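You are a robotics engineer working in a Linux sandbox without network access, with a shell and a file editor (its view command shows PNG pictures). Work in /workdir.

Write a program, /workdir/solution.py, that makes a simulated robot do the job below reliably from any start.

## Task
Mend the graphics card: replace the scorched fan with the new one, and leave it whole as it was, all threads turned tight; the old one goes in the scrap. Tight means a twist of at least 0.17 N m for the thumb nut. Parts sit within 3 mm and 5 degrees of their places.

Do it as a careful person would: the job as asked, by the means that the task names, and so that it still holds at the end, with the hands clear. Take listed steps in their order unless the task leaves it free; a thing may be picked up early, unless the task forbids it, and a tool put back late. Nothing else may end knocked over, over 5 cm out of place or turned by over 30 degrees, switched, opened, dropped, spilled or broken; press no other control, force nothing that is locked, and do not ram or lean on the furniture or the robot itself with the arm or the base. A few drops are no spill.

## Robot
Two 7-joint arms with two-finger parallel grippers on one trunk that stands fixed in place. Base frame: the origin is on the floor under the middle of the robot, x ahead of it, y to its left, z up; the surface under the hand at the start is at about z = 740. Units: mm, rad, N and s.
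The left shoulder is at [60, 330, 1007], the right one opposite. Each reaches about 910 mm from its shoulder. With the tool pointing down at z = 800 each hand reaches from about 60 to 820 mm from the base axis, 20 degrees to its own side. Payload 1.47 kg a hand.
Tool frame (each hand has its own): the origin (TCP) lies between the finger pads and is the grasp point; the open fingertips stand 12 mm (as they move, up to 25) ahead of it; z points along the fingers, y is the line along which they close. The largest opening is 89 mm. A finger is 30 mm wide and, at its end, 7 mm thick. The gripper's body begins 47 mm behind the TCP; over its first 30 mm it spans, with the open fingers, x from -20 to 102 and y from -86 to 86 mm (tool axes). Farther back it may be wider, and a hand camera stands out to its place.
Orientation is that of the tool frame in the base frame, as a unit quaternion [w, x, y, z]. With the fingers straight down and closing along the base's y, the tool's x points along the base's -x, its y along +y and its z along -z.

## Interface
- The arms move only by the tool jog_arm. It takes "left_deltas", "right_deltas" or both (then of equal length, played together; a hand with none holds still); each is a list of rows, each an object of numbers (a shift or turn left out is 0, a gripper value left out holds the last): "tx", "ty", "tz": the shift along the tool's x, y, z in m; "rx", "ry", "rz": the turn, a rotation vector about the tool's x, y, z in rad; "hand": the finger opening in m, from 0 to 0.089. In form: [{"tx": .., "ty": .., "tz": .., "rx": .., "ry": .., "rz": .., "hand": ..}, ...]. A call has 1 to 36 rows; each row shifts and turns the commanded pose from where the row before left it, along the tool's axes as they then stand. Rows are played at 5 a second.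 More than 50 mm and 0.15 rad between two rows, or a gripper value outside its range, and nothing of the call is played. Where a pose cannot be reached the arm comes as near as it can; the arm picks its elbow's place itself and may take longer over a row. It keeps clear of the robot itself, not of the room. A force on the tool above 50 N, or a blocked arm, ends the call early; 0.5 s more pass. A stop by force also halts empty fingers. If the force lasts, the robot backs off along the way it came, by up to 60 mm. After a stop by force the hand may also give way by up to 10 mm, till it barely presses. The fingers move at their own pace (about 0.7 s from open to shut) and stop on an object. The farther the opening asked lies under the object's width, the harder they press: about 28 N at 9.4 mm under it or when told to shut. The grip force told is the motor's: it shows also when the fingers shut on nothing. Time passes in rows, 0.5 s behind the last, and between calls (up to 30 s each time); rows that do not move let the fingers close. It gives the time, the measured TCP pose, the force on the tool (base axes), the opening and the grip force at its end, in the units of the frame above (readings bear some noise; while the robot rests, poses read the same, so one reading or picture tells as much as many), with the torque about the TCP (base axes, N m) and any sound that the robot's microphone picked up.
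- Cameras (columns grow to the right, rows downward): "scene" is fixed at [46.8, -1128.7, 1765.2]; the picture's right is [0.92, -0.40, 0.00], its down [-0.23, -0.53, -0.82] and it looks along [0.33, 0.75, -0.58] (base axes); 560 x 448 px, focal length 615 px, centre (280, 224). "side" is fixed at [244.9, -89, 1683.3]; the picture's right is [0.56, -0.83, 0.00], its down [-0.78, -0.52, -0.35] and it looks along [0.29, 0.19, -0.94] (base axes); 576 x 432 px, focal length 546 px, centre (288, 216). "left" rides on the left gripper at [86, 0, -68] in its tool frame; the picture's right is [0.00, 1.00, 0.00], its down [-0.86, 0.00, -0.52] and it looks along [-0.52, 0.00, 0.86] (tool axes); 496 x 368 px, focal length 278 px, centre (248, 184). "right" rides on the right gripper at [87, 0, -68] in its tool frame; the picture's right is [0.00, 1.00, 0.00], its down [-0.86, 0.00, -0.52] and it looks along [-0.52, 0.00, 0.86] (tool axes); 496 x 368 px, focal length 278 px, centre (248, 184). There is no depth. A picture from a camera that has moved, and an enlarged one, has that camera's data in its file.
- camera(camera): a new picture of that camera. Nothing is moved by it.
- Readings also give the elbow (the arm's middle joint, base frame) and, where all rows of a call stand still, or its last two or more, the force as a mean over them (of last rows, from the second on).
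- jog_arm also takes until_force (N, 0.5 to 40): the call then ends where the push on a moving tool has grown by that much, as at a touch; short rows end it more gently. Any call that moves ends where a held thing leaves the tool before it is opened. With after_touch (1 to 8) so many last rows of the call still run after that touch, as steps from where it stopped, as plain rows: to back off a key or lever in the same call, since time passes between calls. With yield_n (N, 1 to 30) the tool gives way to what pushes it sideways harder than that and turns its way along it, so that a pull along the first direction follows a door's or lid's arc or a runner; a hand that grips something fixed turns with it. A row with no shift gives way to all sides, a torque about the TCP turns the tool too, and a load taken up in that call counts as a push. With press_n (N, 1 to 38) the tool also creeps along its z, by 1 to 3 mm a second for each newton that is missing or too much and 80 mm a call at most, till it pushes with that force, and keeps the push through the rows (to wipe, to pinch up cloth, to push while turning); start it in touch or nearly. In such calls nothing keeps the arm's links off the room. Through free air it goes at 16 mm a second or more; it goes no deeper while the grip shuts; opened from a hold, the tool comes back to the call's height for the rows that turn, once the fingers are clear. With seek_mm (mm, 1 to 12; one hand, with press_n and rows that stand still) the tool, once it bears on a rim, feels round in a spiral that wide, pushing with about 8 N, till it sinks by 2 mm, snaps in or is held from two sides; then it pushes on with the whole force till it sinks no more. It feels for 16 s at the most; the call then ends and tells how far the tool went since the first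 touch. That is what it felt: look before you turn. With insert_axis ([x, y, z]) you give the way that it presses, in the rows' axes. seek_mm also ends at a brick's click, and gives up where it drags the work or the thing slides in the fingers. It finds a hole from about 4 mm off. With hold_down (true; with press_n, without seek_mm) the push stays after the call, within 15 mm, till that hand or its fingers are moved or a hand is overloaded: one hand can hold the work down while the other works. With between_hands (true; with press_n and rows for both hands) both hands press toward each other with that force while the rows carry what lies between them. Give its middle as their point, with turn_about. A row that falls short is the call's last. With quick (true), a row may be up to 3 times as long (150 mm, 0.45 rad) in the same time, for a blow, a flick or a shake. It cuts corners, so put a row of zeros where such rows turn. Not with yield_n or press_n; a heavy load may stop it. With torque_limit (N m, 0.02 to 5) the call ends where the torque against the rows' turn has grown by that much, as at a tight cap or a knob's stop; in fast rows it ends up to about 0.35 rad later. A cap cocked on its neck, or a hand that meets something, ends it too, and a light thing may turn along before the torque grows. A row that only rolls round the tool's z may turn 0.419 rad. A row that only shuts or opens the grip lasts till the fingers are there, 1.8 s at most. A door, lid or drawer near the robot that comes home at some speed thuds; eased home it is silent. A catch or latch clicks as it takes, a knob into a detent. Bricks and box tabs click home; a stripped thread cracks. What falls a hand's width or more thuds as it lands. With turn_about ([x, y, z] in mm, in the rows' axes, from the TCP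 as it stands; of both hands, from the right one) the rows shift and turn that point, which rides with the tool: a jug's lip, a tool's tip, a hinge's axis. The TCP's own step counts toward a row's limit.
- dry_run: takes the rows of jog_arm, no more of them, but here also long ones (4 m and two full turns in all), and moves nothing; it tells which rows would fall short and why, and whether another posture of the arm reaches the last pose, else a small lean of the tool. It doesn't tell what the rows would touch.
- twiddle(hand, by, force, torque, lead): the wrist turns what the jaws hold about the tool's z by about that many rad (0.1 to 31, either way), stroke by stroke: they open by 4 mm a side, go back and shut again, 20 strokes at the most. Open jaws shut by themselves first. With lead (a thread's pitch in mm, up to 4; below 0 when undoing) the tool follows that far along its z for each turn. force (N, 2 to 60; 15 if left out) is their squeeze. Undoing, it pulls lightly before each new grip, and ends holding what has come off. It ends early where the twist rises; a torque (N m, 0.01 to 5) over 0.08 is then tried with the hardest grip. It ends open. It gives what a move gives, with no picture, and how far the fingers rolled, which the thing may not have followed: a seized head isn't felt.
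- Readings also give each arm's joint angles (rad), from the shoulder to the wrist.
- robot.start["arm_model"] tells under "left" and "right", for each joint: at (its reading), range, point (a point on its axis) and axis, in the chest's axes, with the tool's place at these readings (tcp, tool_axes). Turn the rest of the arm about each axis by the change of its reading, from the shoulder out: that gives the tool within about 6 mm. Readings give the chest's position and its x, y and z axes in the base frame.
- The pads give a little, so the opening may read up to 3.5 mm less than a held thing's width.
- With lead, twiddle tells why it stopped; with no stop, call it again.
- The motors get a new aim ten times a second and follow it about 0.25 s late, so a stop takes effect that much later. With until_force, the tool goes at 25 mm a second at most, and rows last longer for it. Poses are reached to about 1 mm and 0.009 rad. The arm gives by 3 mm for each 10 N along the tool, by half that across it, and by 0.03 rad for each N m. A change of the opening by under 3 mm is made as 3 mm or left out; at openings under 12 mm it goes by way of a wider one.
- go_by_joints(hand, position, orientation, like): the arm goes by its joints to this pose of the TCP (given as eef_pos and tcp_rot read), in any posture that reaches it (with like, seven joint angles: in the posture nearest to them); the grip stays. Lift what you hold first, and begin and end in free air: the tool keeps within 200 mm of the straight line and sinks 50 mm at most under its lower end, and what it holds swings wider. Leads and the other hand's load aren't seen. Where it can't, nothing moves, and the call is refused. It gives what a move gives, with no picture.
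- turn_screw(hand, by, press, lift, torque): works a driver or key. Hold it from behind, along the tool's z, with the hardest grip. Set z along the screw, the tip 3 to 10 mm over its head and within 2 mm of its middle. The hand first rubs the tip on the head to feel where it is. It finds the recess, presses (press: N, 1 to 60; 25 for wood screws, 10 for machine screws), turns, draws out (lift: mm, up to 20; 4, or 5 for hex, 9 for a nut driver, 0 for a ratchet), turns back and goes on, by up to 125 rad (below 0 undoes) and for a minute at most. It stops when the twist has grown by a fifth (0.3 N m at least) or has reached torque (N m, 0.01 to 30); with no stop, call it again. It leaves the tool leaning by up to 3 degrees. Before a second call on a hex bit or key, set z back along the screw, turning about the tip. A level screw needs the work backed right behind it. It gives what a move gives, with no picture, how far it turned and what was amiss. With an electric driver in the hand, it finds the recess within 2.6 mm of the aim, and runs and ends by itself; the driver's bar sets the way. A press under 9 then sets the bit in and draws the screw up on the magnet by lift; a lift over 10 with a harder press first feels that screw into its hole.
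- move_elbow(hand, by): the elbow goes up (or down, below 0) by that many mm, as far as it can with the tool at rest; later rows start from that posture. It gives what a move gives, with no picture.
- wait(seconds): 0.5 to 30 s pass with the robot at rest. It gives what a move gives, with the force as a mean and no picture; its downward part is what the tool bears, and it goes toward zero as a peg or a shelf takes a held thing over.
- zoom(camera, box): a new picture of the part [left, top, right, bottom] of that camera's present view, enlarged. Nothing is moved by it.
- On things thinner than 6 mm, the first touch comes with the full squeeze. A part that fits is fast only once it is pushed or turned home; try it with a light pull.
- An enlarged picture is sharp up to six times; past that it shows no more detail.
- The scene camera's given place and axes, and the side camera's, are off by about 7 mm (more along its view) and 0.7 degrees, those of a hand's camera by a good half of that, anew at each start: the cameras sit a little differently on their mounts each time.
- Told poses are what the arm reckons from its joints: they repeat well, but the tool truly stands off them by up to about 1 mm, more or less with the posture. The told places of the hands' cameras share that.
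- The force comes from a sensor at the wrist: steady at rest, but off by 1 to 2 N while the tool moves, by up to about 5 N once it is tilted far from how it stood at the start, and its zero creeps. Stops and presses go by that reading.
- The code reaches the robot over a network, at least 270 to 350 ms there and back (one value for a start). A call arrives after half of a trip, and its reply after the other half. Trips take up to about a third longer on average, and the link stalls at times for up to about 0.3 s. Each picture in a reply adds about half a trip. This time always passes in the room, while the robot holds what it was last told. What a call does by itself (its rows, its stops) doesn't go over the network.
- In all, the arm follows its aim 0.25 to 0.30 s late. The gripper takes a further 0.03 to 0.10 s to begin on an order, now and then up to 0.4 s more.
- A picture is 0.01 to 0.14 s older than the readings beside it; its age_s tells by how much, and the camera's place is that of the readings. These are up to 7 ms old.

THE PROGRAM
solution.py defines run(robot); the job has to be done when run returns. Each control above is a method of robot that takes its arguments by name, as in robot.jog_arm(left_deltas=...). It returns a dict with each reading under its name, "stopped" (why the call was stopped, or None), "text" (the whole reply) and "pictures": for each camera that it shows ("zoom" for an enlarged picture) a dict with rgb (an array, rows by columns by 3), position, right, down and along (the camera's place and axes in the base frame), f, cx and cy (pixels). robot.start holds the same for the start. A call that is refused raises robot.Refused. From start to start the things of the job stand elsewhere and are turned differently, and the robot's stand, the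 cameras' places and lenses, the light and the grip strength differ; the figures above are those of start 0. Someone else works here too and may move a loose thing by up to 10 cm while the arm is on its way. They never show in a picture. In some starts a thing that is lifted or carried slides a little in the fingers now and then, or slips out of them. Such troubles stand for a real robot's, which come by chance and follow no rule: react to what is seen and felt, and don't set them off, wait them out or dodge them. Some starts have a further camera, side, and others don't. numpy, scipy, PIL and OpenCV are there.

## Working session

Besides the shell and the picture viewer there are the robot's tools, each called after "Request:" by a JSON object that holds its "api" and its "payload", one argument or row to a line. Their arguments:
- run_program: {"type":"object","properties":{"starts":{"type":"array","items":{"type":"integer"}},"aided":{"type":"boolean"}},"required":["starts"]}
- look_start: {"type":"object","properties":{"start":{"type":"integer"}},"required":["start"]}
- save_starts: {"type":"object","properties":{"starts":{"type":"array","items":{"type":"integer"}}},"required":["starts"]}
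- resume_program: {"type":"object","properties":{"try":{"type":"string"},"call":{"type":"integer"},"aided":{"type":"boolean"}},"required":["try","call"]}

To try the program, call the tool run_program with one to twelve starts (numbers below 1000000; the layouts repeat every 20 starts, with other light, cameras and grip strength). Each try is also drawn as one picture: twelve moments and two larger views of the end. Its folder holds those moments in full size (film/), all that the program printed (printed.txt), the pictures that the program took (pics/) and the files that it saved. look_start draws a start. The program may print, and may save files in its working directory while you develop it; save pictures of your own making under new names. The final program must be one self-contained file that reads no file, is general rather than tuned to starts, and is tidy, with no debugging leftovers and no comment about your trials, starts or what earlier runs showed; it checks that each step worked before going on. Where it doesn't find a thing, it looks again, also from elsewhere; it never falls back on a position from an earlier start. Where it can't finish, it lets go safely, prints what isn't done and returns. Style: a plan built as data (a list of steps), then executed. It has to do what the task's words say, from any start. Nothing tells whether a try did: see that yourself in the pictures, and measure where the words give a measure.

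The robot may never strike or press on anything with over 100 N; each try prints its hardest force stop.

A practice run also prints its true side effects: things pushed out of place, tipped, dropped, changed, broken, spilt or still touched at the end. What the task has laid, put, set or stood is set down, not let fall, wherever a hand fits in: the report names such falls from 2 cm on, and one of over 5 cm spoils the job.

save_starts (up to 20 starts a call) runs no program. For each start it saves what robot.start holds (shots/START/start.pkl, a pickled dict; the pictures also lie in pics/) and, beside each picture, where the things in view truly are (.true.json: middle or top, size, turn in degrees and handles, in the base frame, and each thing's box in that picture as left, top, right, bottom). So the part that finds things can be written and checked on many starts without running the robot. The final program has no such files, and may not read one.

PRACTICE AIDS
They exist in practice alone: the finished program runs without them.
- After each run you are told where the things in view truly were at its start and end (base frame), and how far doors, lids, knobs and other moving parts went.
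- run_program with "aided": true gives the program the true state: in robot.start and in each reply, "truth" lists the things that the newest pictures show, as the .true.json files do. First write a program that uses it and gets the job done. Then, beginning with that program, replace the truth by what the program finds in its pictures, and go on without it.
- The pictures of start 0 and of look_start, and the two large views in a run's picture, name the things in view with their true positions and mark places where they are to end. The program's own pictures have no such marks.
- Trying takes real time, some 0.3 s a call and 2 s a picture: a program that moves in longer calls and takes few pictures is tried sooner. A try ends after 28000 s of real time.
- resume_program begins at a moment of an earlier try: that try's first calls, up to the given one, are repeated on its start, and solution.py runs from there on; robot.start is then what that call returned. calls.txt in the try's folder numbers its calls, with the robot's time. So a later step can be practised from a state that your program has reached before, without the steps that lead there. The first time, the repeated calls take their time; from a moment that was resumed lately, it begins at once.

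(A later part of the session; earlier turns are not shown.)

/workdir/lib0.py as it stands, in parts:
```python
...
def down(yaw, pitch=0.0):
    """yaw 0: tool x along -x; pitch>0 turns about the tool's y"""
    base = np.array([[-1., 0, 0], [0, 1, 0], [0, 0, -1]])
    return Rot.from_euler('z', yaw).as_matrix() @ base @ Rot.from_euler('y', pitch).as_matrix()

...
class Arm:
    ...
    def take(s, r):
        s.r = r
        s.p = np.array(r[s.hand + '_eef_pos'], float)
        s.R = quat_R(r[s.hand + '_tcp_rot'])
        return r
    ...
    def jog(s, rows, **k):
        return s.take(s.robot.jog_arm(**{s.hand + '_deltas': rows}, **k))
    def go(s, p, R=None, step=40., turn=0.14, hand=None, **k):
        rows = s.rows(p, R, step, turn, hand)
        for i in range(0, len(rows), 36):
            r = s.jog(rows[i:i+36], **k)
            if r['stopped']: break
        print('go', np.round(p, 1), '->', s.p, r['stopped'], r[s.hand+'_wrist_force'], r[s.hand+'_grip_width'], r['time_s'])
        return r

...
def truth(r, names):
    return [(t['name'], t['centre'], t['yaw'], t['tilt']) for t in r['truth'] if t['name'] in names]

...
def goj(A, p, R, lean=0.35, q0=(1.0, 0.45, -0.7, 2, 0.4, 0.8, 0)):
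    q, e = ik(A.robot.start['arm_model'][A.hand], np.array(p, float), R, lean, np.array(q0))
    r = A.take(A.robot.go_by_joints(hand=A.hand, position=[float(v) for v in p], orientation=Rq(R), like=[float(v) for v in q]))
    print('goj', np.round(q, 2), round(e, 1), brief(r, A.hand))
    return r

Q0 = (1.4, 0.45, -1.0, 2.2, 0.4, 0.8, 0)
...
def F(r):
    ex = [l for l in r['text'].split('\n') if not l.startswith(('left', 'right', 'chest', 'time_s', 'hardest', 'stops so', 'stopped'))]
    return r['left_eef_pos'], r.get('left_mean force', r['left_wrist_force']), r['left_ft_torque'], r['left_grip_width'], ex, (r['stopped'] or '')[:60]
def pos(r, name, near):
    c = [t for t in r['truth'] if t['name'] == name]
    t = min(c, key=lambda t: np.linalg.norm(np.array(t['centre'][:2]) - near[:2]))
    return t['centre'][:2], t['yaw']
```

```bash
cd /workdir; cat lib0.py > solution.py; cat >> solution.py <<'E'

def run(robot):
    L = Arm(robot, 'left'); Rr = Arm(robot, 'right')
    Rr.go([380, -280, 1000])
    yaw = math.radians(170)
    goj(L, [466.2, 143.3, 880.], down(yaw), 0.4, Q0)
    L.jog([{'hand': 0.030}])
    L.go([466.2, 143.3, 830.]); L.go([466.2, 143.3, 814.], step=4)
    ty = lambda: round(math.degrees(math.atan2(-L.R[0,1], L.R[1,1])) % 360, 1)
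    def show(tag, r):
        t = robot.camera(camera='left')
        print(tag, r['time_s'], 'tool', ty(), r['left_eef_pos'], r['left_grip_width'], F(r)[4], (r['stopped'] or '')[:145], [(a[1][:2], a[2]) for a in truth(t, ('graphics card', 'thumb nut'))][:2])
        return pos(t, 'thumb nut', [466, 143])[0], pos(t, 'graphics card', [466, 143])[1]
    r = L.jog([{'hand': 0}, {'rz': -0.3}, {}, {'hand': 0.03}]); n, cy = show('grip', r)
    for tq in (0.1, 0.14, 0.17, 0.2, 0.23, 0.26, 0.3, 0.3, 0.35, 0.4, 0.5, 0.6, 0.8):
        L.jog([{'hand': 0.030}]); L.go([n[0], n[1], 814.], down(math.radians(cy + 270) + 0.35))
        r = L.take(robot.twiddle(hand='left', by=0.7, lead=0.8, torque=tq)); n, cy = show(f'twiddle {tq}', r)
E
```

```text
(no output)
```

Request:
{"api": "run_program", "payload": {
  "starts": [0],
  "aided": true
}}

```text
start 0: the program ran to its end; ended at 193 s after 59 calls; force stops 0; side effects: none; picture: runs/014_start0/film.png
truly, at the start (base frame, mm): graphics card middle [506.0, 137.0, 769.0], turned -100.0 degrees; fan shroud middle [508.0, 136.0, 784.0], turned -100.0 degrees; fan middle [545.0, 372.0, 750.0], turned 153.0 degrees; fan middle [499.0, 89.0, 778.0], turned -100.0 degrees; thumb nut middle [466.0, 143.0, 794.0], turned -100.0 degrees; thumb nut middle [549.0, 128.0, 794.0], turned -100.0 degrees; scorched fan middle [516.0, 182.0, 778.0], turned -100.0 degrees; scrap top [550.0, -98.0, 744.0], turned 108.0 degrees; scrap tray middle [550.0, -98.0, 750.0], turned -72.0 degrees; key switch middle [520.0, -215.0, 748.0], turned -90.0 degrees; key switch middle [570.0, -215.0, 748.0], turned -90.0 degrees; key switch middle [470.0, -215.0, 748.0], turned -90.0 degrees; gold knob middle [625.0, -240.0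, 748.0], turned -90.0 degrees; key switch middle [520.0, -265.0, 748.0], turned -90.0 degrees; key switch middle [570.0, -265.0, 748.0], turned -90.0 degrees; key switch middle [470.0, -265.0, 748.0], turned -90.0 degrees
truly, at the end (base frame, mm): graphics card middle [495.0, 119.0, 769.0], turned -132.0 degrees; fan shroud middle [496.0, 117.0, 784.0], turned -132.0 degrees; fan middle [545.0, 372.0, 750.0], turned 153.0 degrees; fan middle [465.0, 82.0, 778.0], turned -131.0 degrees; thumb nut middle [465.0, 146.0, 794.0], turned -170.0 degrees; thumb nut middle [527.0, 89.0, 794.0], turned -132.0 degrees; scorched fan middle [528.0, 152.0, 778.0], turned -132.0 degrees; scrap top [550.0, -98.0, 744.0], turned 108.0 degrees; keypad circuit board middle [380.0, -315.0, 763.0], turned -90.0 degrees; scrap tray middle [550.0, -98.0, 750.0], turned -72.0 degrees; key switch middle [470.0, -265.0, 748.0], turned -90.0 degrees; key switch middle [470.0, -215.0, 748.0], turned -90.0 degrees; key switch middle [520.0, -265.0, 748.0], turned -90.0 degrees; key switch middle [520.0, -215.0, 748.0], turned -90.0 degrees; macro pad case middle [523.0, -400.0, 750.0], turned -90.0 degrees; key switch middle [570.0, -265.0, 748.0], turned -90.0 degrees
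43. 814.] -> [466.3 143.1 813.6] None [-0.4, -0.1, 0.3] 30.4 62.3
twiddle 0.2 74.6 tool 172.1 [466.5, 143.2, 812.9] 35.3 ['fingers rolled: 0.14', 'strokes: 2'] the twist at the wrist rose to the torque asked for [([505.0, 137.0], -100.0), ([466.0, 143.0], -121.0)]
go [466. 143. 814.] -> [466.  143.  813.9] None [-0.1, 0.2, 0.2] 30.1 78.0
twiddle 0.23 91.0 tool 171.9 [465.7, 143.3, 812.7] 36.0 ['fingers rolled: 0.279', 'strokes: 2'] the twist at the wrist rose to the torque asked for [([505.0, 136.0], -101.0), ([466.0, 143.0], -121.0)]
go [466. 143. 814.] -> [466.4 142.8 813.9] None [-0.3, 0.1, 0.3] 30.1 94.3
twiddle 0.26 106.8 tool 166.7 [466.6, 143.3, 814.2] 36.4 ['fingers rolled: 0.279', 'strokes: 2'] the twist at the wrist rose to the torque asked for [([504.0, 137.0], -102.0), ([465.0, 144.0], -126.0)]
go [465. 144. 814.] -> [464.7 144.  813.9] None [-0.1, -0.1, 0.1] 29.7 110.1
twiddle 0.3 117.2 tool 148.2 [464.8, 144.0, 814.2] 36.4 ['fingers rolled: 0.698', 'strokes: 1']  [([502.0, 129.0], -113.0), ([465.0, 144.0], -143.0)]
go [465. 144. 814.] -> [465.5 143.6 814.2] None [0.4, 0.1, 0.3] 30.4 120.7
twiddle 0.3 134.1 tool 146.6 [465.2, 143.7, 814.2] 36.4 ['fingers rolled: 0.419', 'strokes: 2'] the twist at the wrist rose to the torque asked for [([501.0, 128.0], -115.0), ([464.0, 144.0], -146.0)]
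go [464. 144. 814.] -> [464.2 143.9 814.4] None [0.0, 0.1, 0.2] 29.7 137.6
twiddle 0.35 151.3 tool 137.5 [464.7, 144.2, 814.2] 36.4 ['fingers rolled: 0.419', 'strokes: 2'] the twist at the wrist rose to the torque asked for [([500.0, 127.0], -118.0), ([464.0, 145.0], -155.0)]
go [464. 145. 814.] -> [463.8 144.7 814.1] None [-0.1, 0.4, 0.5] 29.7 155.0
twiddle 0.4 162.1 tool 131.8 [464.2, 145.2, 814.0] 35.7 ['fingers rolled: 0.698', 'strokes: 1']  [([498.0, 124.0], -123.0), ([464.0, 145.0], -159.0)]
go [464. 145. 814.] -> [463.3 144.8 814.2] None [-0.1, 0.3, 0.4] 29.7 165.8
twiddle 0.5 172.3 tool 126.9 [464.1, 145.1, 814.0] 35.7 ['fingers rolled: 0.698', 'strokes: 1']  [([498.0, 122.0], -126.0), ([465.0, 145.0], -163.0)]
go [465. 145. 814.] -> [464.2 145.  814.1] None [0.2, 0.1, 0.1] 29.7 175.9
twiddle 0.6 182.4 tool 124.1 [464.4, 145.8, 814.1] 35.7 ['fingers rolled: 0.698', 'strokes: 1']  [([496.0, 120.0], -129.0), ([465.0, 145.0], -167.0)]
go [465. 145. 814.] -> [464.9 144.3 813.7] None [0.0, 0.2, 0.6] 29.7 185.9
twiddle 0.8 192.1 tool 120.9 [465.3, 145.0, 813.3] 35.3 ['fingers rolled: 0.698', 'strokes: 1']  [([495.0, 119.0], -132.0), ([465.0, 146.0], -170.0)]
```

```bash
cd /workdir; grep -v "^go" runs/014_start0/printed.txt | cut -c1-420 | head -5
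```

```text
grip 14.2 tool 187.2 [466.1, 143.4, 814.6] 30.1 []  [([506.0, 137.0], -100.0), ([466.0, 143.0], -83.0)]
twiddle 0.1 28.9 tool 174.3 [466.2, 143.0, 813.6] 35.7 ['fingers rolled: 0.244', 'strokes: 2'] the twist at the wrist rose to the torque asked for [([506.0, 137.0], -100.0), ([466.0, 143.0], -100.0)]
twiddle 0.14 44.3 tool 177.4 [466.1, 142.8, 814.0] 34.3 ['fingers rolled: 0.017', 'strokes: 2'] the twist at the wrist rose to the torque asked for [([506.0, 137.0], -100.0), ([466.0, 143.0], -115.0)]
twiddle 0.17 59.1 tool 178.1 [466.1, 142.9, 813.4] 35.3 ['fingers rolled: 0.14', 'strokes: 2'] the twist at the wrist rose to the torque asked for [([506.0, 137.0], -100.0), ([466.0, 143.0], -116.0)]
twiddle 0.2 74.6 tool 172.1 [466.5, 143.2, 812.9] 35.3 ['fingers rolled: 0.14', 'strokes: 2'] the twist at the wrist rose to the torque asked for [([505.0, 137.0], -100.0), ([466.0, 143.0], -121.0)]
```

```bash
cd /workdir; cat lib0.py > solution.py; cat >> solution.py <<'E'
import json
def run(robot):
    L = Arm(robot, 'left'); Rr = Arm(robot, 'right')
    Rr.go([380, -330, 1050])
    log = {}
    def snap(tag):
        r = robot.camera(camera='left')
        log[tag] = r['truth']
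        return r
    L.jog([{'hand': 0}])
    goj(L, [540, 250, 1060], down(math.pi, 0.5), 0.4, (-1.0, -0.5, 1.0, 2.2, 0.4, 0.8, 0))
    r = snap('s0')
    goj(L, [540, 0, 1060], down(math.pi, 0.5), 0.4, Q0)
    r2 = snap('s1')
    goj(L, [520, 200, 1020], down(math.pi, 0.0), 0.4, Q0)
    r3 = snap('s2')
    c, cy = pos(r, 'fan shroud', [500, 150]); c = np.array(c); cy = math.radians(cy)
    for dy, z, back in ((0, 900, 20), (-1.1, 880, 25), (1.1, 880, 25), (0, 850, 40), (0.5, 970, -10), (-1.6, 930, 0), (1.6, 930, 0)):
        R = down(cy + 1.5 * math.pi + dy)
        p = np.r_[c, z] - back * R[:, 0]
        try:
            goj(L, p, R, 0.4, Q0)
        except robot.Refused as e:
            print('refused', p, e); continue
        snap(f'c{dy}{z}')
    json.dump(log, open('truth.json', 'w'))
E
python3 - <<'E'
import sys; sys.path.insert(0,'/workdir')
from lib0 import *
print(down(math.pi,0.5))
E
```

```text
[[ 8.77582562e-01 -1.22464680e-16  4.79425539e-01]
 [-1.07472868e-16 -1.00000000e+00 -5.87126951e-17]
 [ 4.79425539e-01  0.00000000e+00 -8.77582562e-01]]
```

Request:
{"api": "run_program", "payload": {
  "starts": [20,21,22,23,24,25,26,27,28,29],
  "aided": true
}}

```text
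start 20: the program ran to its end; ended at 38 s after 22 calls; force stops 0; side effects: none; picture: runs/015_start20/film.png
truly, at the start (base frame, mm): graphics card middle [506.0, 137.0, 769.0], turned -100.0 degrees; fan shroud middle [508.0, 136.0, 784.0], turned -100.0 degrees; fan middle [545.0, 372.0, 750.0], turned 153.0 degrees; fan middle [499.0, 89.0, 778.0], turned -100.0 degrees; thumb nut middle [466.0, 143.0, 794.0], turned -100.0 degrees; thumb nut middle [549.0, 128.0, 794.0], turned -100.0 degrees; scorched fan middle [516.0, 182.0, 778.0], turned -100.0 degrees; scrap top [550.0, -98.0, 744.0], turned 108.0 degrees; scrap tray middle [550.0, -98.0, 750.0], turned -72.0 degrees; key switch middle [470.0, -215.0, 748.0], turned -90.0 degrees; key switch middle [520.0, -215.0, 748.0], turned -90.0 degrees; key switch middle [570.0, -215.0, 748.0], turned -90.0 degrees; key switch middle [470.0, -265.0, 748.0], turned -90.0 degrees; key switch middle [520.0, -265.0, 748.0], turned -90.0 degrees; key switch middle [570.0, -265.0, 748.0], turned -90.0 degrees; gold knob middle [625.0, -240.0, 748.0], turned -90.0 degrees
truly, at the end (base frame, mm): graphics card middle [506.0, 137.0, 769.0], turned -100.0 degrees; fan shroud middle [508.0, 136.0, 784.0], turned -100.0 degrees; fan middle [545.0, 372.0, 750.0], turned 153.0 degrees; fan middle [499.0, 89.0, 778.0], turned -100.0 degrees; thumb nut middle [466.0, 143.0, 794.0], turned -100.0 degrees; thumb nut middle [549.0, 128.0, 794.0], turned -100.0 degrees; scorched fan middle [516.0, 182.0, 778.0], turned -100.0 degrees; scrap top [550.0, -98.0, 744.0], turned 108.0 degrees; keypad circuit board middle [380.0, -315.0, 763.0], turned -90.0 degrees; scrap tray middle [550.0,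 -98.0, 750.0], turned -72.0 degrees; leaflet middle [817.0, 93.0, 873.0], turned -86.0 degrees; key switch middle [470.0, -265.0, 748.0], turned -90.0 degrees; switch plate middle [380.0, -485.0, 756.0], turned -90.0 degrees; key switch middle [470.0, -215.0, 748.0], turned -90.0 degrees; key switch middle [520.0, -265.0, 748.0], turned -90.0 degrees; macro pad case middle [523.0, -400.0, 750.0], turned -90.0 degrees
 finger_force: 19.5 | joint angles: [1.738, 0.401, -1.67, 1.873, 0.412, 1.33, -0.042] | elbow: [93.0, 213.0, 1279.2]
goj [ 1.75  0.42 -1.43  2.13  0.49  1.01 -0.12] 0.0 time_s: 17.0 | eef_pos: [488.1, 139.6, 900.0] | tcp_rot: [-0.001, 0.996, -0.086, 0.001] | wrist_force: [-0.2, 0.2, 0.3] | ft_torque: [-0.03, -0.01, 0.0] | grip_width: 0.0 | finger_force: 19.5 | joint angles: [1.752, 0.41, -1.428, 2.133, 0.483, 1.002, -0.113] | elbow: [88.9, 199.0, 1273.0]
goj [ 1.61  0.42 -1.33  2.14  0.51  0.96 -1.28] 0.0 time_s: 19.8 | eef_pos: [500.7, 159.7, 879.8] | tcp_rot: [-0.001, 0.803, -0.596, -0.001] | wrist_force: [-0.2, -0.1, 0.2] | ft_torque: [0.01, -0.03, 0.0] | grip_width: 0.0 | finger_force: 18.9 | joint angles: [1.576, 0.375, -1.276, 2.145, 0.447, 0.935, -1.234] | elbow: [110.1, 208.0, 1274.0]
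goj [ 1.63  0.43 -1.26  2.1   0.51  0.97  1.02] 0.0 time_s: 23.8 | eef_pos: [492.7, 116.3, 880.1] | tcp_rot: [-0.001, 0.895, 0.446, 0.0] | wrist_force: [-0.1, -0.3, 0.1] | ft_torque: [0.05, -0.02, -0.01] | grip_width: 0.0 | finger_force: 19.2 | joint angles: [1.613, 0.412, -1.237, 2.103, 0.482, 0.956, 1.033] | elbow: [104.1, 194.9, 1269.0]
goj [ 1.73  0.42 -1.34  2.26  0.55  0.86 -0.15] 0.0 time_s: 26.6 | eef_pos: [468.9, 142.9, 849.8] | tcp_rot: [0.0, 0.996, -0.087, 0.0] | wrist_force: [-0.1, 0.1, 0.5] | ft_torque: [-0.03, -0.02, -0.01] | grip_width: 0.0 | finger_force: 19.5 | joint angles: [1.698, 0.387, -1.309, 2.258, 0.508, 0.846, -0.119] | elbow: [94.9, 201.0, 1273.1]
goj [ 1.67  0.41 -1.45  1.91  0.44  1.21  0.39] 0.0 time_s: 28.6 | eef_pos: [517.4, 139.5, 970.2] | tcp_rot: [0.001, 0.987, 0.161, 0.0] | wrist_force: [-0.1, 0.0, 0.0] | ft_torque: [0.0, -0.01, -0.01] | grip_width: 0.0 | finger_force: 19.7 | joint angles: [1.662, 0.384, -1.424, 1.916, 0.41, 1.196, 0.414] | elbow: [101.1, 209.1, 1276.0]
goj [ 1.67  0.42 -1.4   2.01  0.47  1.1  -1.71] 0.0 time_s: 32.5 | eef_pos: [508.2, 135.4, 930.4] | tcp_rot: [-0.001, -0.631, 0.775, 0.001] | wrist_force: [0.0, 0.1, 0.2] | ft_torque: [-0.02, 0.0, 0.0] | grip_width: 0.0 | finger_force: 19.3 | joint angles: [1.637, 0.361, -1.34, 2.014, 0.401, 1.079, -1.66] | elbow: [103.0, 212.0, 1277.1]
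goj [ 1.67  0.42 -1.4   2.01  0.47  1.1   1.49] 0.0 time_s: 37.5 | eef_pos: [508.2, 135.8, 929.9] | tcp_rot: [0.001, 0.757, 0.653, 0.001] | wrist_force: [0.0, 0.0, 0.1] | ft_torque: [0.0, 0.0, -0.01] | grip_width: 0.0 | finger_force: 19.5 | joint angles: [1.665, 0.401, -1.384, 2.018, 0.45, 1.087, 1.503] | elbow: [100.1, 202.1, 1273.0]

start 21: the program ran to its end; ended at 41 s after 22 calls; force stops 0; side effects: none; picture: runs/015_start21/film.png
truly, at the start (base frame, mm): graphics card middle [554.0, 207.0, 769.0], turned -91.0 degrees; fan shroud middle [556.0, 206.0, 784.0], turned -91.0 degrees; fan middle [566.0, 420.0, 750.0], turned -20.0 degrees; fan middle [554.0, 159.0, 778.0], turned -91.0 degrees; thumb nut middle [514.0, 207.0, 794.0], turned -91.0 degrees; thumb nut middle [598.0, 205.0, 794.0], turned -91.0 degrees; scorched fan middle [557.0, 253.0, 778.0], turned -91.0 degrees; scrap top [544.0, -13.0, 744.0], turned 77.0 degrees; scrap tray middle [544.0, -13.0, 750.0], turned -103.0 degrees; key switch middle [570.0, -115.0, 748.0], turned -90.0 degrees; key switch middle [620.0, -115.0, 748.0], turned -90.0 degrees; key switch middle [570.0, -165.0, 748.0], turned -90.0 degrees; keypad circuit board middle [480.0, -215.0, 763.0], turned -90.0 degrees; board rest middle [480.0, -215.0, 747.0], turned -90.0 degrees; key switch middle [620.0, -165.0, 748.0], turned -90.0 degrees; key switch middle [670.0, -115.0, 748.0], turned -90.0 degrees
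truly, at the end (base frame, mm): graphics card middle [554.0, 207.0, 769.0], turned -91.0 degrees; fan shroud middle [556.0, 206.0, 784.0], turned -91.0 degrees; fan middle [566.0, 420.0, 750.0], turned -20.0 degrees; fan middle [554.0, 159.0, 778.0], turned -91.0 degrees; thumb nut middle [514.0, 207.0, 794.0], turned -91.0 degrees; thumb nut middle [598.0, 205.0, 794.0], turned -91.0 degrees; scorched fan middle [557.0, 253.0, 778.0], turned -91.0 degrees; scrap top [544.0, -13.0, 744.0], turned 77.0 degrees; scrap tray middle [544.0, -13.0, 750.0], turned -103.0 degrees; switch plate middle [480.0, -385.0, 756.0], turned -90.0 degrees; plate rest middle [480.0, -385.0, 747.0], turned -90.0 degrees; keypad circuit board middle [480.0, -215.0, 763.0], turned -90.0 degrees; board rest middle [480.0, -215.0, 747.0], turned -90.0 degrees; leaflet middle [892.0, 245.0, 873.0], turned -99.0 degrees; key switch middle [570.0, -115.0, 748.0], turned -90.0 degrees; key switch middle [620.0, -115.0, 748.0], turned -90.0 degrees
h: 0.0 | finger_force: 23.1 | joint angles: [1.742, 0.403, -1.672, 1.874, 0.415, 1.328, -0.045] | elbow: [92.8, 213.2, 1279.0]
goj [ 1.42  0.43 -1.27  2.04  0.49  1.02 -0.12] 0.0 time_s: 18.7 | eef_pos: [536.3, 206.5, 900.2] | tcp_rot: [0.001, 1.0, -0.006, 0.0] | wrist_force: [-0.1, 0.2, -0.2] | ft_torque: [-0.02, -0.03, 0.0] | grip_width: 0.0 | finger_force: 22.2 | joint angles: [1.415, 0.431, -1.274, 2.04, 0.489, 1.025, -0.112] | elbow: [130.9, 203.0, 1266.9]
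goj [ 1.29  0.45 -1.18  2.05  0.5   0.98 -1.27] 0.0 time_s: 21.6 | eef_pos: [545.0, 229.1, 879.8] | tcp_rot: [0.001, 0.848, -0.531, -0.002] | wrist_force: [0.3, 0.0, 0.0] | ft_torque: [0.0, 0.05, 0.0] | grip_width: 0.0 | finger_force: 23.1 | joint angles: [1.244, 0.405, -1.124, 2.053, 0.447, 0.96, -1.234] | elbow: [148.2, 216.1, 1267.1]
goj [ 1.31  0.46 -1.13  2.01  0.5   0.98  1.02] 0.0 time_s: 25.7 | eef_pos: [543.7, 184.0, 879.7] | tcp_rot: [-0.001, 0.857, 0.515, 0.0] | wrist_force: [0.0, 0.1, -0.1] | ft_torque: [-0.02, 0.0, -0.01] | grip_width: 0.0 | finger_force: 22.8 | joint angles: [1.293, 0.436, -1.096, 2.012, 0.471, 0.974, 1.042] | elbow: [144.9, 203.0, 1262.2]
goj [ 1.41  0.44 -1.2   2.17  0.55  0.88 -0.15] 0.0 time_s: 28.6 | eef_pos: [515.8, 206.8, 850.2] | tcp_rot: [0.0, 1.0, -0.008, -0.001] | wrist_force: [0.0, -0.1, -0.1] | ft_torque: [0.0, 0.0, -0.01] | grip_width: 0.0 | finger_force: 22.3 | joint angles: [1.372, 0.407, -1.161, 2.171, 0.497, 0.866, -0.113] | elbow: [134.1, 207.0, 1268.0]
goj [ 1.33  0.43 -1.28  1.82  0.44  1.23  0.4 ] 0.0 time_s: 30.8 | eef_pos: [565.2, 210.9, 970.0] | tcp_rot: [0.001, 0.971, 0.24, 0.0] | wrist_force: [0.1, -0.1, 0.0] | ft_torque: [0.01, 0.01, 0.0] | grip_width: 0.0 | finger_force: 22.5 | joint angles: [1.314, 0.415, -1.257, 1.819, 0.422, 1.218, 0.417] | elbow: [142.0, 213.8, 1269.0]
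goj [ 1.34  0.44 -1.24  1.92  0.46  1.12 -1.7 ] 0.0 time_s: 34.8 | eef_pos: [555.9, 206.0, 930.4] | tcp_rot: [0.0, -0.691, 0.723, 0.001] | wrist_force: [0.1, 0.1, -0.1] | ft_torque: [-0.01, 0.03, -0.01] | grip_width: 0.0 | finger_force: 22.5 | joint angles: [1.29, 0.386, -1.168, 1.923, 0.398, 1.096, -1.656] | elbow: [141.9, 219.1, 1271.0]
goj [ 1.34  0.44 -1.24  1.92  0.46  1.12  1.5 ] 0.0 time_s: 40.0 | eef_pos: [556.0, 205.6, 930.0] | tcp_rot: [0.001, 0.703, 0.711, 0.0] | wrist_force: [0.2, 0.2, 0.0] | ft_torque: [-0.03, 0.02, -0.01] | grip_width: 0.0 | finger_force: 22.7 | joint angles: [1.321, 0.414, -1.211, 1.923, 0.436, 1.103, 1.517] | elbow: [141.0, 211.2, 1267.9]

start 22: the program ran to its end; ended at 40 s after 22 calls; force stops 0; side effects: none; picture: runs/015_start22/film.png
truly, at the start (base frame, mm): graphics card middle [633.0, 116.0, 769.0], turned -87.0 degrees; fan shroud middle [635.0, 116.0, 784.0], turned -87.0 degrees; fan middle [602.0, 348.0, 750.0], turned 166.0 degrees; fan middle [638.0, 69.0, 778.0], turned -87.0 degrees; thumb nut middle [593.0, 114.0, 794.0], turned -87.0 degrees; thumb nut middle [677.0, 118.0, 794.0], turned -87.0 degrees; scorched fan middle [633.0, 163.0, 778.0], turned -87.0 degrees; scrap top [485.0, -19.0, 744.0], turned 86.0 degrees; scrap tray middle [485.0, -19.0, 750.0], turned -94.0 degrees; key switch middle [520.0, -215.0, 748.0], turned -90.0 degrees; key switch middle [570.0, -215.0, 748.0], turned -90.0 degrees; key switch middle [520.0, -265.0, 748.0], turned -90.0 degrees; key switch middle [620.0, -215.0, 748.0], turned -90.0 degrees; key switch middle [570.0, -265.0, 748.0], turned -90.0 degrees; keypad circuit board middle [430.0, -315.0, 763.0], turned -90.0 degrees; key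 switch middle [620.0, -265.0, 748.0], turned -90.0 degrees
truly, at the end (base frame, mm): graphics card middle [633.0, 116.0, 769.0], turned -87.0 degrees; fan shroud middle [635.0, 116.0, 784.0], turned -87.0 degrees; fan middle [602.0, 348.0, 750.0], turned 166.0 degrees; fan middle [638.0, 69.0, 778.0], turned -87.0 degrees; thumb nut middle [593.0, 114.0, 794.0], turned -87.0 degrees; thumb nut middle [677.0, 118.0, 794.0], turned -87.0 degrees; scorched fan middle [633.0, 163.0, 778.0], turned -87.0 degrees; scrap top [485.0, -19.0, 744.0], turned 86.0 degrees; leaflet middle [871.0, 108.0, 873.0], turned -82.0 degrees; scrap tray middle [485.0, -19.0, 750.0], turned -94.0 degrees; keypad circuit board middle [430.0, -315.0, 763.0], turned -90.0 degrees; board rest middle [430.0, -315.0, 747.0], turned -90.0 degrees; switch plate middle [430.0, -485.0, 756.0], turned -90.0 degrees; key switch middle [520.0, -265.0, 748.0], turned -90.0 degrees; plate rest middle [430.0, -485.0, 747.0], turned -90.0 degrees; key switch middle [520.0, -215.0, 748.0], turned -90.0 degrees
.0] | grip_width: 0.0 | finger_force: 22.2 | joint angles: [1.733, 0.4, -1.663, 1.869, 0.41, 1.332, -0.038] | elbow: [94.1, 213.1, 1278.9]
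goj [ 0.96  0.61 -0.77  1.57  0.46  1.14  0.14] 0.0 time_s: 18.8 | eef_pos: [615.3, 114.5, 899.2] | tcp_rot: [-0.001, 1.0, 0.024, -0.002] | wrist_force: [0.4, -0.1, 0.0] | ft_torque: [0.02, 0.08, 0.01] | grip_width: 0.0 | finger_force: 22.9 | joint angles: [0.932, 0.599, -0.724, 1.571, 0.424, 1.14, 0.161] | elbow: [206.1, 192.0, 1227.3]
goj [ 0.92  0.63 -0.75  1.6   0.47  1.1  -1.  ] 0.0 time_s: 21.7 | eef_pos: [622.4, 138.2, 879.3] | tcp_rot: [0.0, 0.867, -0.499, 0.0] | wrist_force: [0.2, -0.1, 0.0] | ft_torque: [0.02, 0.03, -0.01] | grip_width: 0.0 | finger_force: 22.4 | joint angles: [0.869, 0.604, -0.686, 1.609, 0.421, 1.08, -0.974] | elbow: [214.0, 198.9, 1225.0]
goj [ 0.91  0.67 -0.7   1.51  0.46  1.13  1.28] 0.0 time_s: 25.7 | eef_pos: [624.9, 93.5, 880.2] | tcp_rot: [0.002, 0.84, 0.543, 0.0] | wrist_force: [0.2, 0.0, 0.0] | ft_torque: [0.01, 0.04, 0.0] | grip_width: 0.0 | finger_force: 22.5 | joint angles: [0.937, 0.682, -0.728, 1.51, 0.487, 1.131, 1.26] | elbow: [216.1, 177.2, 1208.9]
goj [ 1.01  0.62 -0.76  1.72  0.49  1.    0.12] 0.0 time_s: 28.5 | eef_pos: [594.6, 113.6, 849.6] | tcp_rot: [0.001, 1.0, 0.028, -0.001] | wrist_force: [0.3, 0.1, 0.0] | ft_torque: [-0.02, 0.04, 0.01] | grip_width: 0.0 | finger_force: 23.0 | joint angles: [0.974, 0.599, -0.71, 1.724, 0.457, 0.991, 0.148] | elbow: [199.9, 184.9, 1227.1]
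goj [ 0.84  0.64 -0.74  1.3   0.42  1.36  0.67] 0.0 time_s: 30.7 | eef_pos: [643.3, 121.7, 969.5] | tcp_rot: [-0.002, 0.961, 0.275, 0.0] | wrist_force: [0.3, 0.0, -0.1] | ft_torque: [0.0, 0.04, -0.01] | grip_width: 0.0 | finger_force: 22.7 | joint angles: [0.817, 0.63, -0.703, 1.297, 0.398, 1.358, 0.682] | elbow: [225.1, 204.1, 1220.0]
goj [ 0.88  0.64 -0.74  1.42  0.44  1.25 -1.44] 0.0 time_s: 34.6 | eef_pos: [634.8, 116.4, 930.5] | tcp_rot: [0.002, 0.714, -0.7, -0.001] | wrist_force: [0.1, -0.2, -0.1] | ft_torque: [0.03, 0.02, 0.0] | grip_width: 0.0 | finger_force: 22.7 | joint angles: [0.827, 0.611, -0.653, 1.424, 0.38, 1.236, -1.415] | elbow: [219.9, 202.9, 1223.0]
goj [ 0.88  0.64 -0.74  1.42  0.44  1.25  1.76] 0.0 time_s: 39.7 | eef_pos: [635.3, 116.6, 930.0] | tcp_rot: [0.0, 0.678, 0.735, 0.0] | wrist_force: [0.0, 0.1, -0.2] | ft_torque: [-0.01, 0.01, 0.01] | grip_width: 0.0 | finger_force: 22.9 | joint angles: [0.867, 0.63, -0.712, 1.424, 0.419, 1.241, 1.765] | elbow: [219.1, 195.9, 1219.9]

start 23: the program ran to its end; ended at 41 s after 22 calls; force stops 0; side effects: none; picture: runs/015_start23/film.png
truly, at the start (base frame, mm): graphics card middle [695.0, 129.0, 769.0], turned -100.0 degrees; fan shroud middle [696.0, 128.0, 784.0], turned -100.0 degrees; fan middle [600.0, 337.0, 750.0], turned -174.0 degrees; fan middle [688.0, 82.0, 778.0], turned -100.0 degrees; thumb nut middle [655.0, 135.0, 794.0], turned -100.0 degrees; thumb nut middle [738.0, 121.0, 794.0], turned -100.0 degrees; scorched fan middle [704.0, 175.0, 778.0], turned -100.0 degrees; scrap top [593.0, -97.0, 744.0], turned 60.0 degrees; scrap tray middle [593.0, -97.0, 750.0], turned -120.0 degrees; key switch middle [620.0, -215.0, 748.0], turned -90.0 degrees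; keypad circuit board middle [530.0, -315.0, 763.0], turned -90.0 degrees
truly, at the end (base frame, mm): graphics card middle [695.0, 129.0, 769.0], turned -100.0 degrees; fan shroud middle [696.0, 128.0, 784.0], turned -100.0 degrees; fan middle [600.0, 337.0, 750.0], turned -174.0 degrees; fan middle [688.0, 82.0, 778.0], turned -100.0 degrees; thumb nut middle [655.0, 135.0, 794.0], turned -100.0 degrees; thumb nut middle [738.0, 121.0, 794.0], turned -100.0 degrees; scorched fan middle [704.0, 175.0, 778.0], turned -100.0 degrees; scrap top [593.0, -97.0, 744.0], turned 60.0 degrees; leaflet middle [946.0, 125.0, 873.0], turned -90.0 degrees; scrap tray middle [593.0, -97.0, 750.0], turned -120.0 degrees; keypad circuit board middle [530.0, -315.0, 763.0], turned -90.0 degrees; switch plate middle [530.0, -485.0, 756.0], turned -90.0 degrees; plate rest middle [530.0, -485.0, 747.0], turned -90.0 degrees; key switch middle [720.0, -215.0, 748.0], turned -90.0 degrees; key switch middle [670.0, -215.0, 748.0], turned -90.0 degrees; key switch middle [620.0, -265.0, 748.0], turned -90.0 degrees
h: 0.0 | finger_force: 22.8 | joint angles: [1.733, 0.398, -1.662, 1.869, 0.408, 1.332, -0.037] | elbow: [93.9, 213.9, 1279.0]
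goj [ 0.71  0.77 -0.62  1.26  0.44  1.25 -0.09] 0.0 time_s: 18.3 | eef_pos: [676.5, 131.4, 899.5] | tcp_rot: [0.001, 0.996, -0.087, 0.0] | wrist_force: [0.1, -0.2, 0.3] | ft_torque: [0.03, 0.01, 0.0] | grip_width: 0.0 | finger_force: 22.4 | joint angles: [0.681, 0.756, -0.574, 1.258, 0.405, 1.241, -0.072] | elbow: [259.0, 205.0, 1190.0]
goj [ 0.65  0.8  -0.59  1.25  0.44  1.22 -1.22] 0.0 time_s: 21.2 | eef_pos: [688.6, 152.0, 880.5] | tcp_rot: [0.002, 0.804, -0.594, 0.0] | wrist_force: [-0.1, -0.5, 0.1] | ft_torque: [0.08, -0.01, 0.0] | grip_width: 0.0 | finger_force: 22.3 | joint angles: [0.618, 0.789, -0.538, 1.246, 0.401, 1.213, -1.201] | elbow: [271.0, 212.9, 1181.0]
goj [ 0.7   0.82 -0.58  1.2   0.44  1.23  1.05] 0.0 time_s: 25.4 | eef_pos: [681.1, 107.9, 879.7] | tcp_rot: [0.0, 0.894, 0.447, 0.0] | wrist_force: [-0.2, 0.1, 0.2] | ft_torque: [0.0, -0.03, 0.0] | grip_width: 0.0 | finger_force: 22.5 | joint angles: [0.693, 0.822, -0.567, 1.204, 0.429, 1.23, 1.058] | elbow: [265.9, 195.9, 1174.0]
goj [ 0.77  0.75 -0.63  1.45  0.47  1.09 -0.12] 0.0 time_s: 28.4 | eef_pos: [656.4, 135.3, 850.2] | tcp_rot: [0.001, 0.996, -0.087, 0.0] | wrist_force: [-0.1, -0.1, 0.3] | ft_torque: [0.02, -0.02, -0.01] | grip_width: 0.0 | finger_force: 22.6 | joint angles: [0.738, 0.731, -0.581, 1.457, 0.431, 1.08, -0.103] | elbow: [248.1, 198.0, 1195.9]
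goj [ 0.53  0.88 -0.54  0.8   0.41  1.54  0.47] 0.0 time_s: 30.8 | eef_pos: [705.7, 131.5, 969.7] | tcp_rot: [0.0, 0.987, 0.163, 0.0] | wrist_force: [0.0, -0.3, 0.7] | ft_torque: [0.05, -0.02, 0.0] | grip_width: 0.0 | finger_force: 22.7 | joint angles: [0.518, 0.883, -0.518, 0.798, 0.393, 1.534, 0.482] | elbow: [295.0, 225.8, 1158.1]
goj [ 0.62  0.83 -0.57  1.04  0.42  1.38 -1.65] 0.0 time_s: 34.9 | eef_pos: [696.4, 128.4, 930.0] | tcp_rot: [-0.001, -0.631, 0.776, -0.001] | wrist_force: [0.2, -0.1, 0.6] | ft_torque: [0.03, 0.03, 0.0] | grip_width: 0.0 | finger_force: 22.6 | joint angles: [0.602, 0.827, -0.55, 1.031, 0.405, 1.379, -1.648] | elbow: [278.1, 213.0, 1171.9]
goj [ 0.62  0.83 -0.57  1.04  0.42  1.38  1.55] 0.0 time_s: 40.2 | eef_pos: [695.9, 128.1, 930.3] | tcp_rot: [-0.001, 0.756, 0.655, 0.001] | wrist_force: [0.2, -0.3, 0.4] | ft_torque: [0.05, 0.03, 0.0] | grip_width: 0.0 | finger_force: 22.7 | joint angles: [0.602, 0.824, -0.543, 1.035, 0.394, 1.377, 1.56] | elbow: [277.8, 213.0, 1173.0]

start 24: the program ran to its end; ended at 39 s after 22 calls; force stops 0; side effects: none; picture: runs/015_start24/film.png
truly, at the start (base frame, mm): graphics card middle [511.0, 137.0, 769.0], turned -60.0 degrees; fan shroud middle [513.0, 137.0, 784.0], turned -60.0 degrees; fan middle [554.0, 378.0, 750.0], turned 144.0 degrees; fan middle [537.0, 96.0, 778.0], turned -60.0 degrees; thumb nut middle [477.0, 116.0, 794.0], turned -60.0 degrees; thumb nut middle [550.0, 158.0, 794.0], turned -60.0 degrees; scorched fan middle [490.0, 178.0, 778.0], turned -60.0 degrees; scrap top [599.0, -94.0, 744.0], turned 100.0 degrees; key switch middle [520.0, -215.0, 748.0], turned -90.0 degrees; scrap tray middle [599.0, -94.0, 750.0], turned -80.0 degrees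; key switch middle [570.0, -215.0, 748.0], turned -90.0 degrees; key switch middle [520.0, -265.0, 748.0], turned -90.0 degrees; keypad circuit board middle [430.0, -315.0, 763.0], turned -90.0 degrees; key switch middle [570.0, -265.0, 748.0], turned -90.0 degrees; key switch middle [620.0, -215.0, 748.0], turned -90.0 degrees; key switch middle [620.0, -265.0, 748.0], turned -90.0 degrees
truly, at the end (base frame, mm): graphics card middle [511.0, 137.0, 769.0], turned -60.0 degrees; fan shroud middle [513.0, 137.0, 784.0], turned -60.0 degrees; fan middle [554.0, 378.0, 750.0], turned 144.0 degrees; fan middle [537.0, 96.0, 778.0], turned -60.0 degrees; thumb nut middle [477.0, 116.0, 794.0], turned -60.0 degrees; thumb nut middle [550.0, 158.0, 794.0], turned -60.0 degrees; scorched fan middle [490.0, 178.0, 778.0], turned -60.0 degrees; scrap top [599.0, -94.0, 744.0], turned 100.0 degrees; keypad circuit board middle [430.0, -315.0, 763.0], turned -90.0 degrees; scrap tray middle [599.0, -94.0, 750.0], turned -80.0 degrees; board rest middle [430.0, -315.0, 747.0], turned -90.0 degrees; switch plate middle [430.0, -485.0, 756.0], turned -90.0 degrees; leaflet middle [842.0, 120.0, 873.0], turned -77.0 degrees; key switch middle [520.0, -265.0, 748.0], turned -90.0 degrees; plate rest middle [430.0, -485.0, 747.0], turned -90.0 degrees; key switch middle [520.0, -215.0, 748.0], turned -90.0 degrees
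 0.0 | finger_force: 19.9 | joint angles: [1.733, 0.398, -1.663, 1.871, 0.412, 1.332, -0.042] | elbow: [94.0, 213.9, 1279.1]
goj [ 1.68  0.42 -1.35  2.09  0.49  1.01  0.6 ] 0.0 time_s: 17.3 | eef_pos: [495.1, 126.5, 899.6] | tcp_rot: [0.001, 0.966, 0.259, -0.001] | wrist_force: [-0.2, 0.3, 0.0] | ft_torque: [-0.06, -0.04, 0.0] | grip_width: 0.0 | finger_force: 20.2 | joint angles: [1.665, 0.393, -1.325, 2.089, 0.459, 1.002, 0.623] | elbow: [98.9, 202.1, 1273.0]
goj [ 1.67  0.42 -1.36  2.16  0.51  0.95 -0.56] 0.0 time_s: 20.2 | eef_pos: [491.9, 151.3, 879.7] | tcp_rot: [0.001, 0.958, -0.287, -0.001] | wrist_force: [0.2, 0.0, 0.1] | ft_torque: [0.0, 0.03, 0.01] | grip_width: 0.0 | finger_force: 20.0 | joint angles: [1.637, 0.37, -1.312, 2.162, 0.452, 0.934, -0.522] | elbow: [103.1, 207.9, 1275.1]
goj [ 1.48  0.46 -1.14  2.02  0.5   0.98  1.72] 0.0 time_s: 24.2 | eef_pos: [514.3, 111.5, 879.6] | tcp_rot: [-0.003, 0.688, 0.725, 0.001] | wrist_force: [0.1, 0.1, 0.0] | ft_torque: [0.0, 0.01, 0.0] | grip_width: 0.0 | finger_force: 20.3 | joint angles: [1.461, 0.445, -1.11, 2.014, 0.478, 0.981, 1.733] | elbow: [123.1, 189.3, 1261.0]
goj [ 1.63  0.44 -1.22  2.18  0.55  0.88  0.6 ] 0.0 time_s: 27.0 | eef_pos: [478.7, 117.6, 849.7] | tcp_rot: [0.001, 0.966, 0.259, -0.001] | wrist_force: [0.1, 0.1, -0.1] | ft_torque: [-0.02, 0.02, 0.01] | grip_width: 0.0 | finger_force: 20.4 | joint angles: [1.602, 0.41, -1.187, 2.183, 0.513, 0.866, 0.62] | elbow: [104.1, 193.1, 1268.0]
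goj [ 1.67  0.41 -1.46  1.92  0.44  1.21  1.08] 0.0 time_s: 29.0 | eef_pos: [517.9, 145.7, 970.1] | tcp_rot: [0.0, 0.872, 0.489, 0.002] | wrist_force: [0.0, -0.1, -0.1] | ft_torque: [0.01, 0.01, -0.01] | grip_width: 0.0 | finger_force: 19.6 | joint angles: [1.67, 0.384, -1.442, 1.925, 0.408, 1.192, 1.103] | elbow: [99.8, 209.1, 1276.0]
goj [ 1.63  0.42 -1.37  2.    0.47  1.1  -1.01] 0.0 time_s: 32.9 | eef_pos: [512.3, 136.6, 929.8] | tcp_rot: [-0.001, 0.858, -0.513, -0.001] | wrist_force: [0.2, 0.0, 0.1] | ft_torque: [0.01, 0.03, 0.0] | grip_width: 0.0 | finger_force: 20.4 | joint angles: [1.607, 0.372, -1.319, 2.0, 0.407, 1.082, -0.974] | elbow: [105.9, 209.8, 1274.8]
goj [ 1.63  0.42 -1.37  2.    0.47  1.1   2.19] 0.0 time_s: 38.0 | eef_pos: [513.4, 136.8, 930.1] | tcp_rot: [0.001, 0.487, 0.873, 0.0] | wrist_force: [0.1, 0.1, -0.1] | ft_torque: [-0.02, 0.01, -0.01] | grip_width: 0.0 | finger_force: 20.0 | joint angles: [1.63, 0.415, -1.361, 1.997, 0.459, 1.098, 2.192] | elbow: [103.9, 199.2, 1271.1]

start 25: the program ran to its end; ended at 40 s after 22 calls; force stops 0; side effects: none; picture: runs/015_start25/film.png
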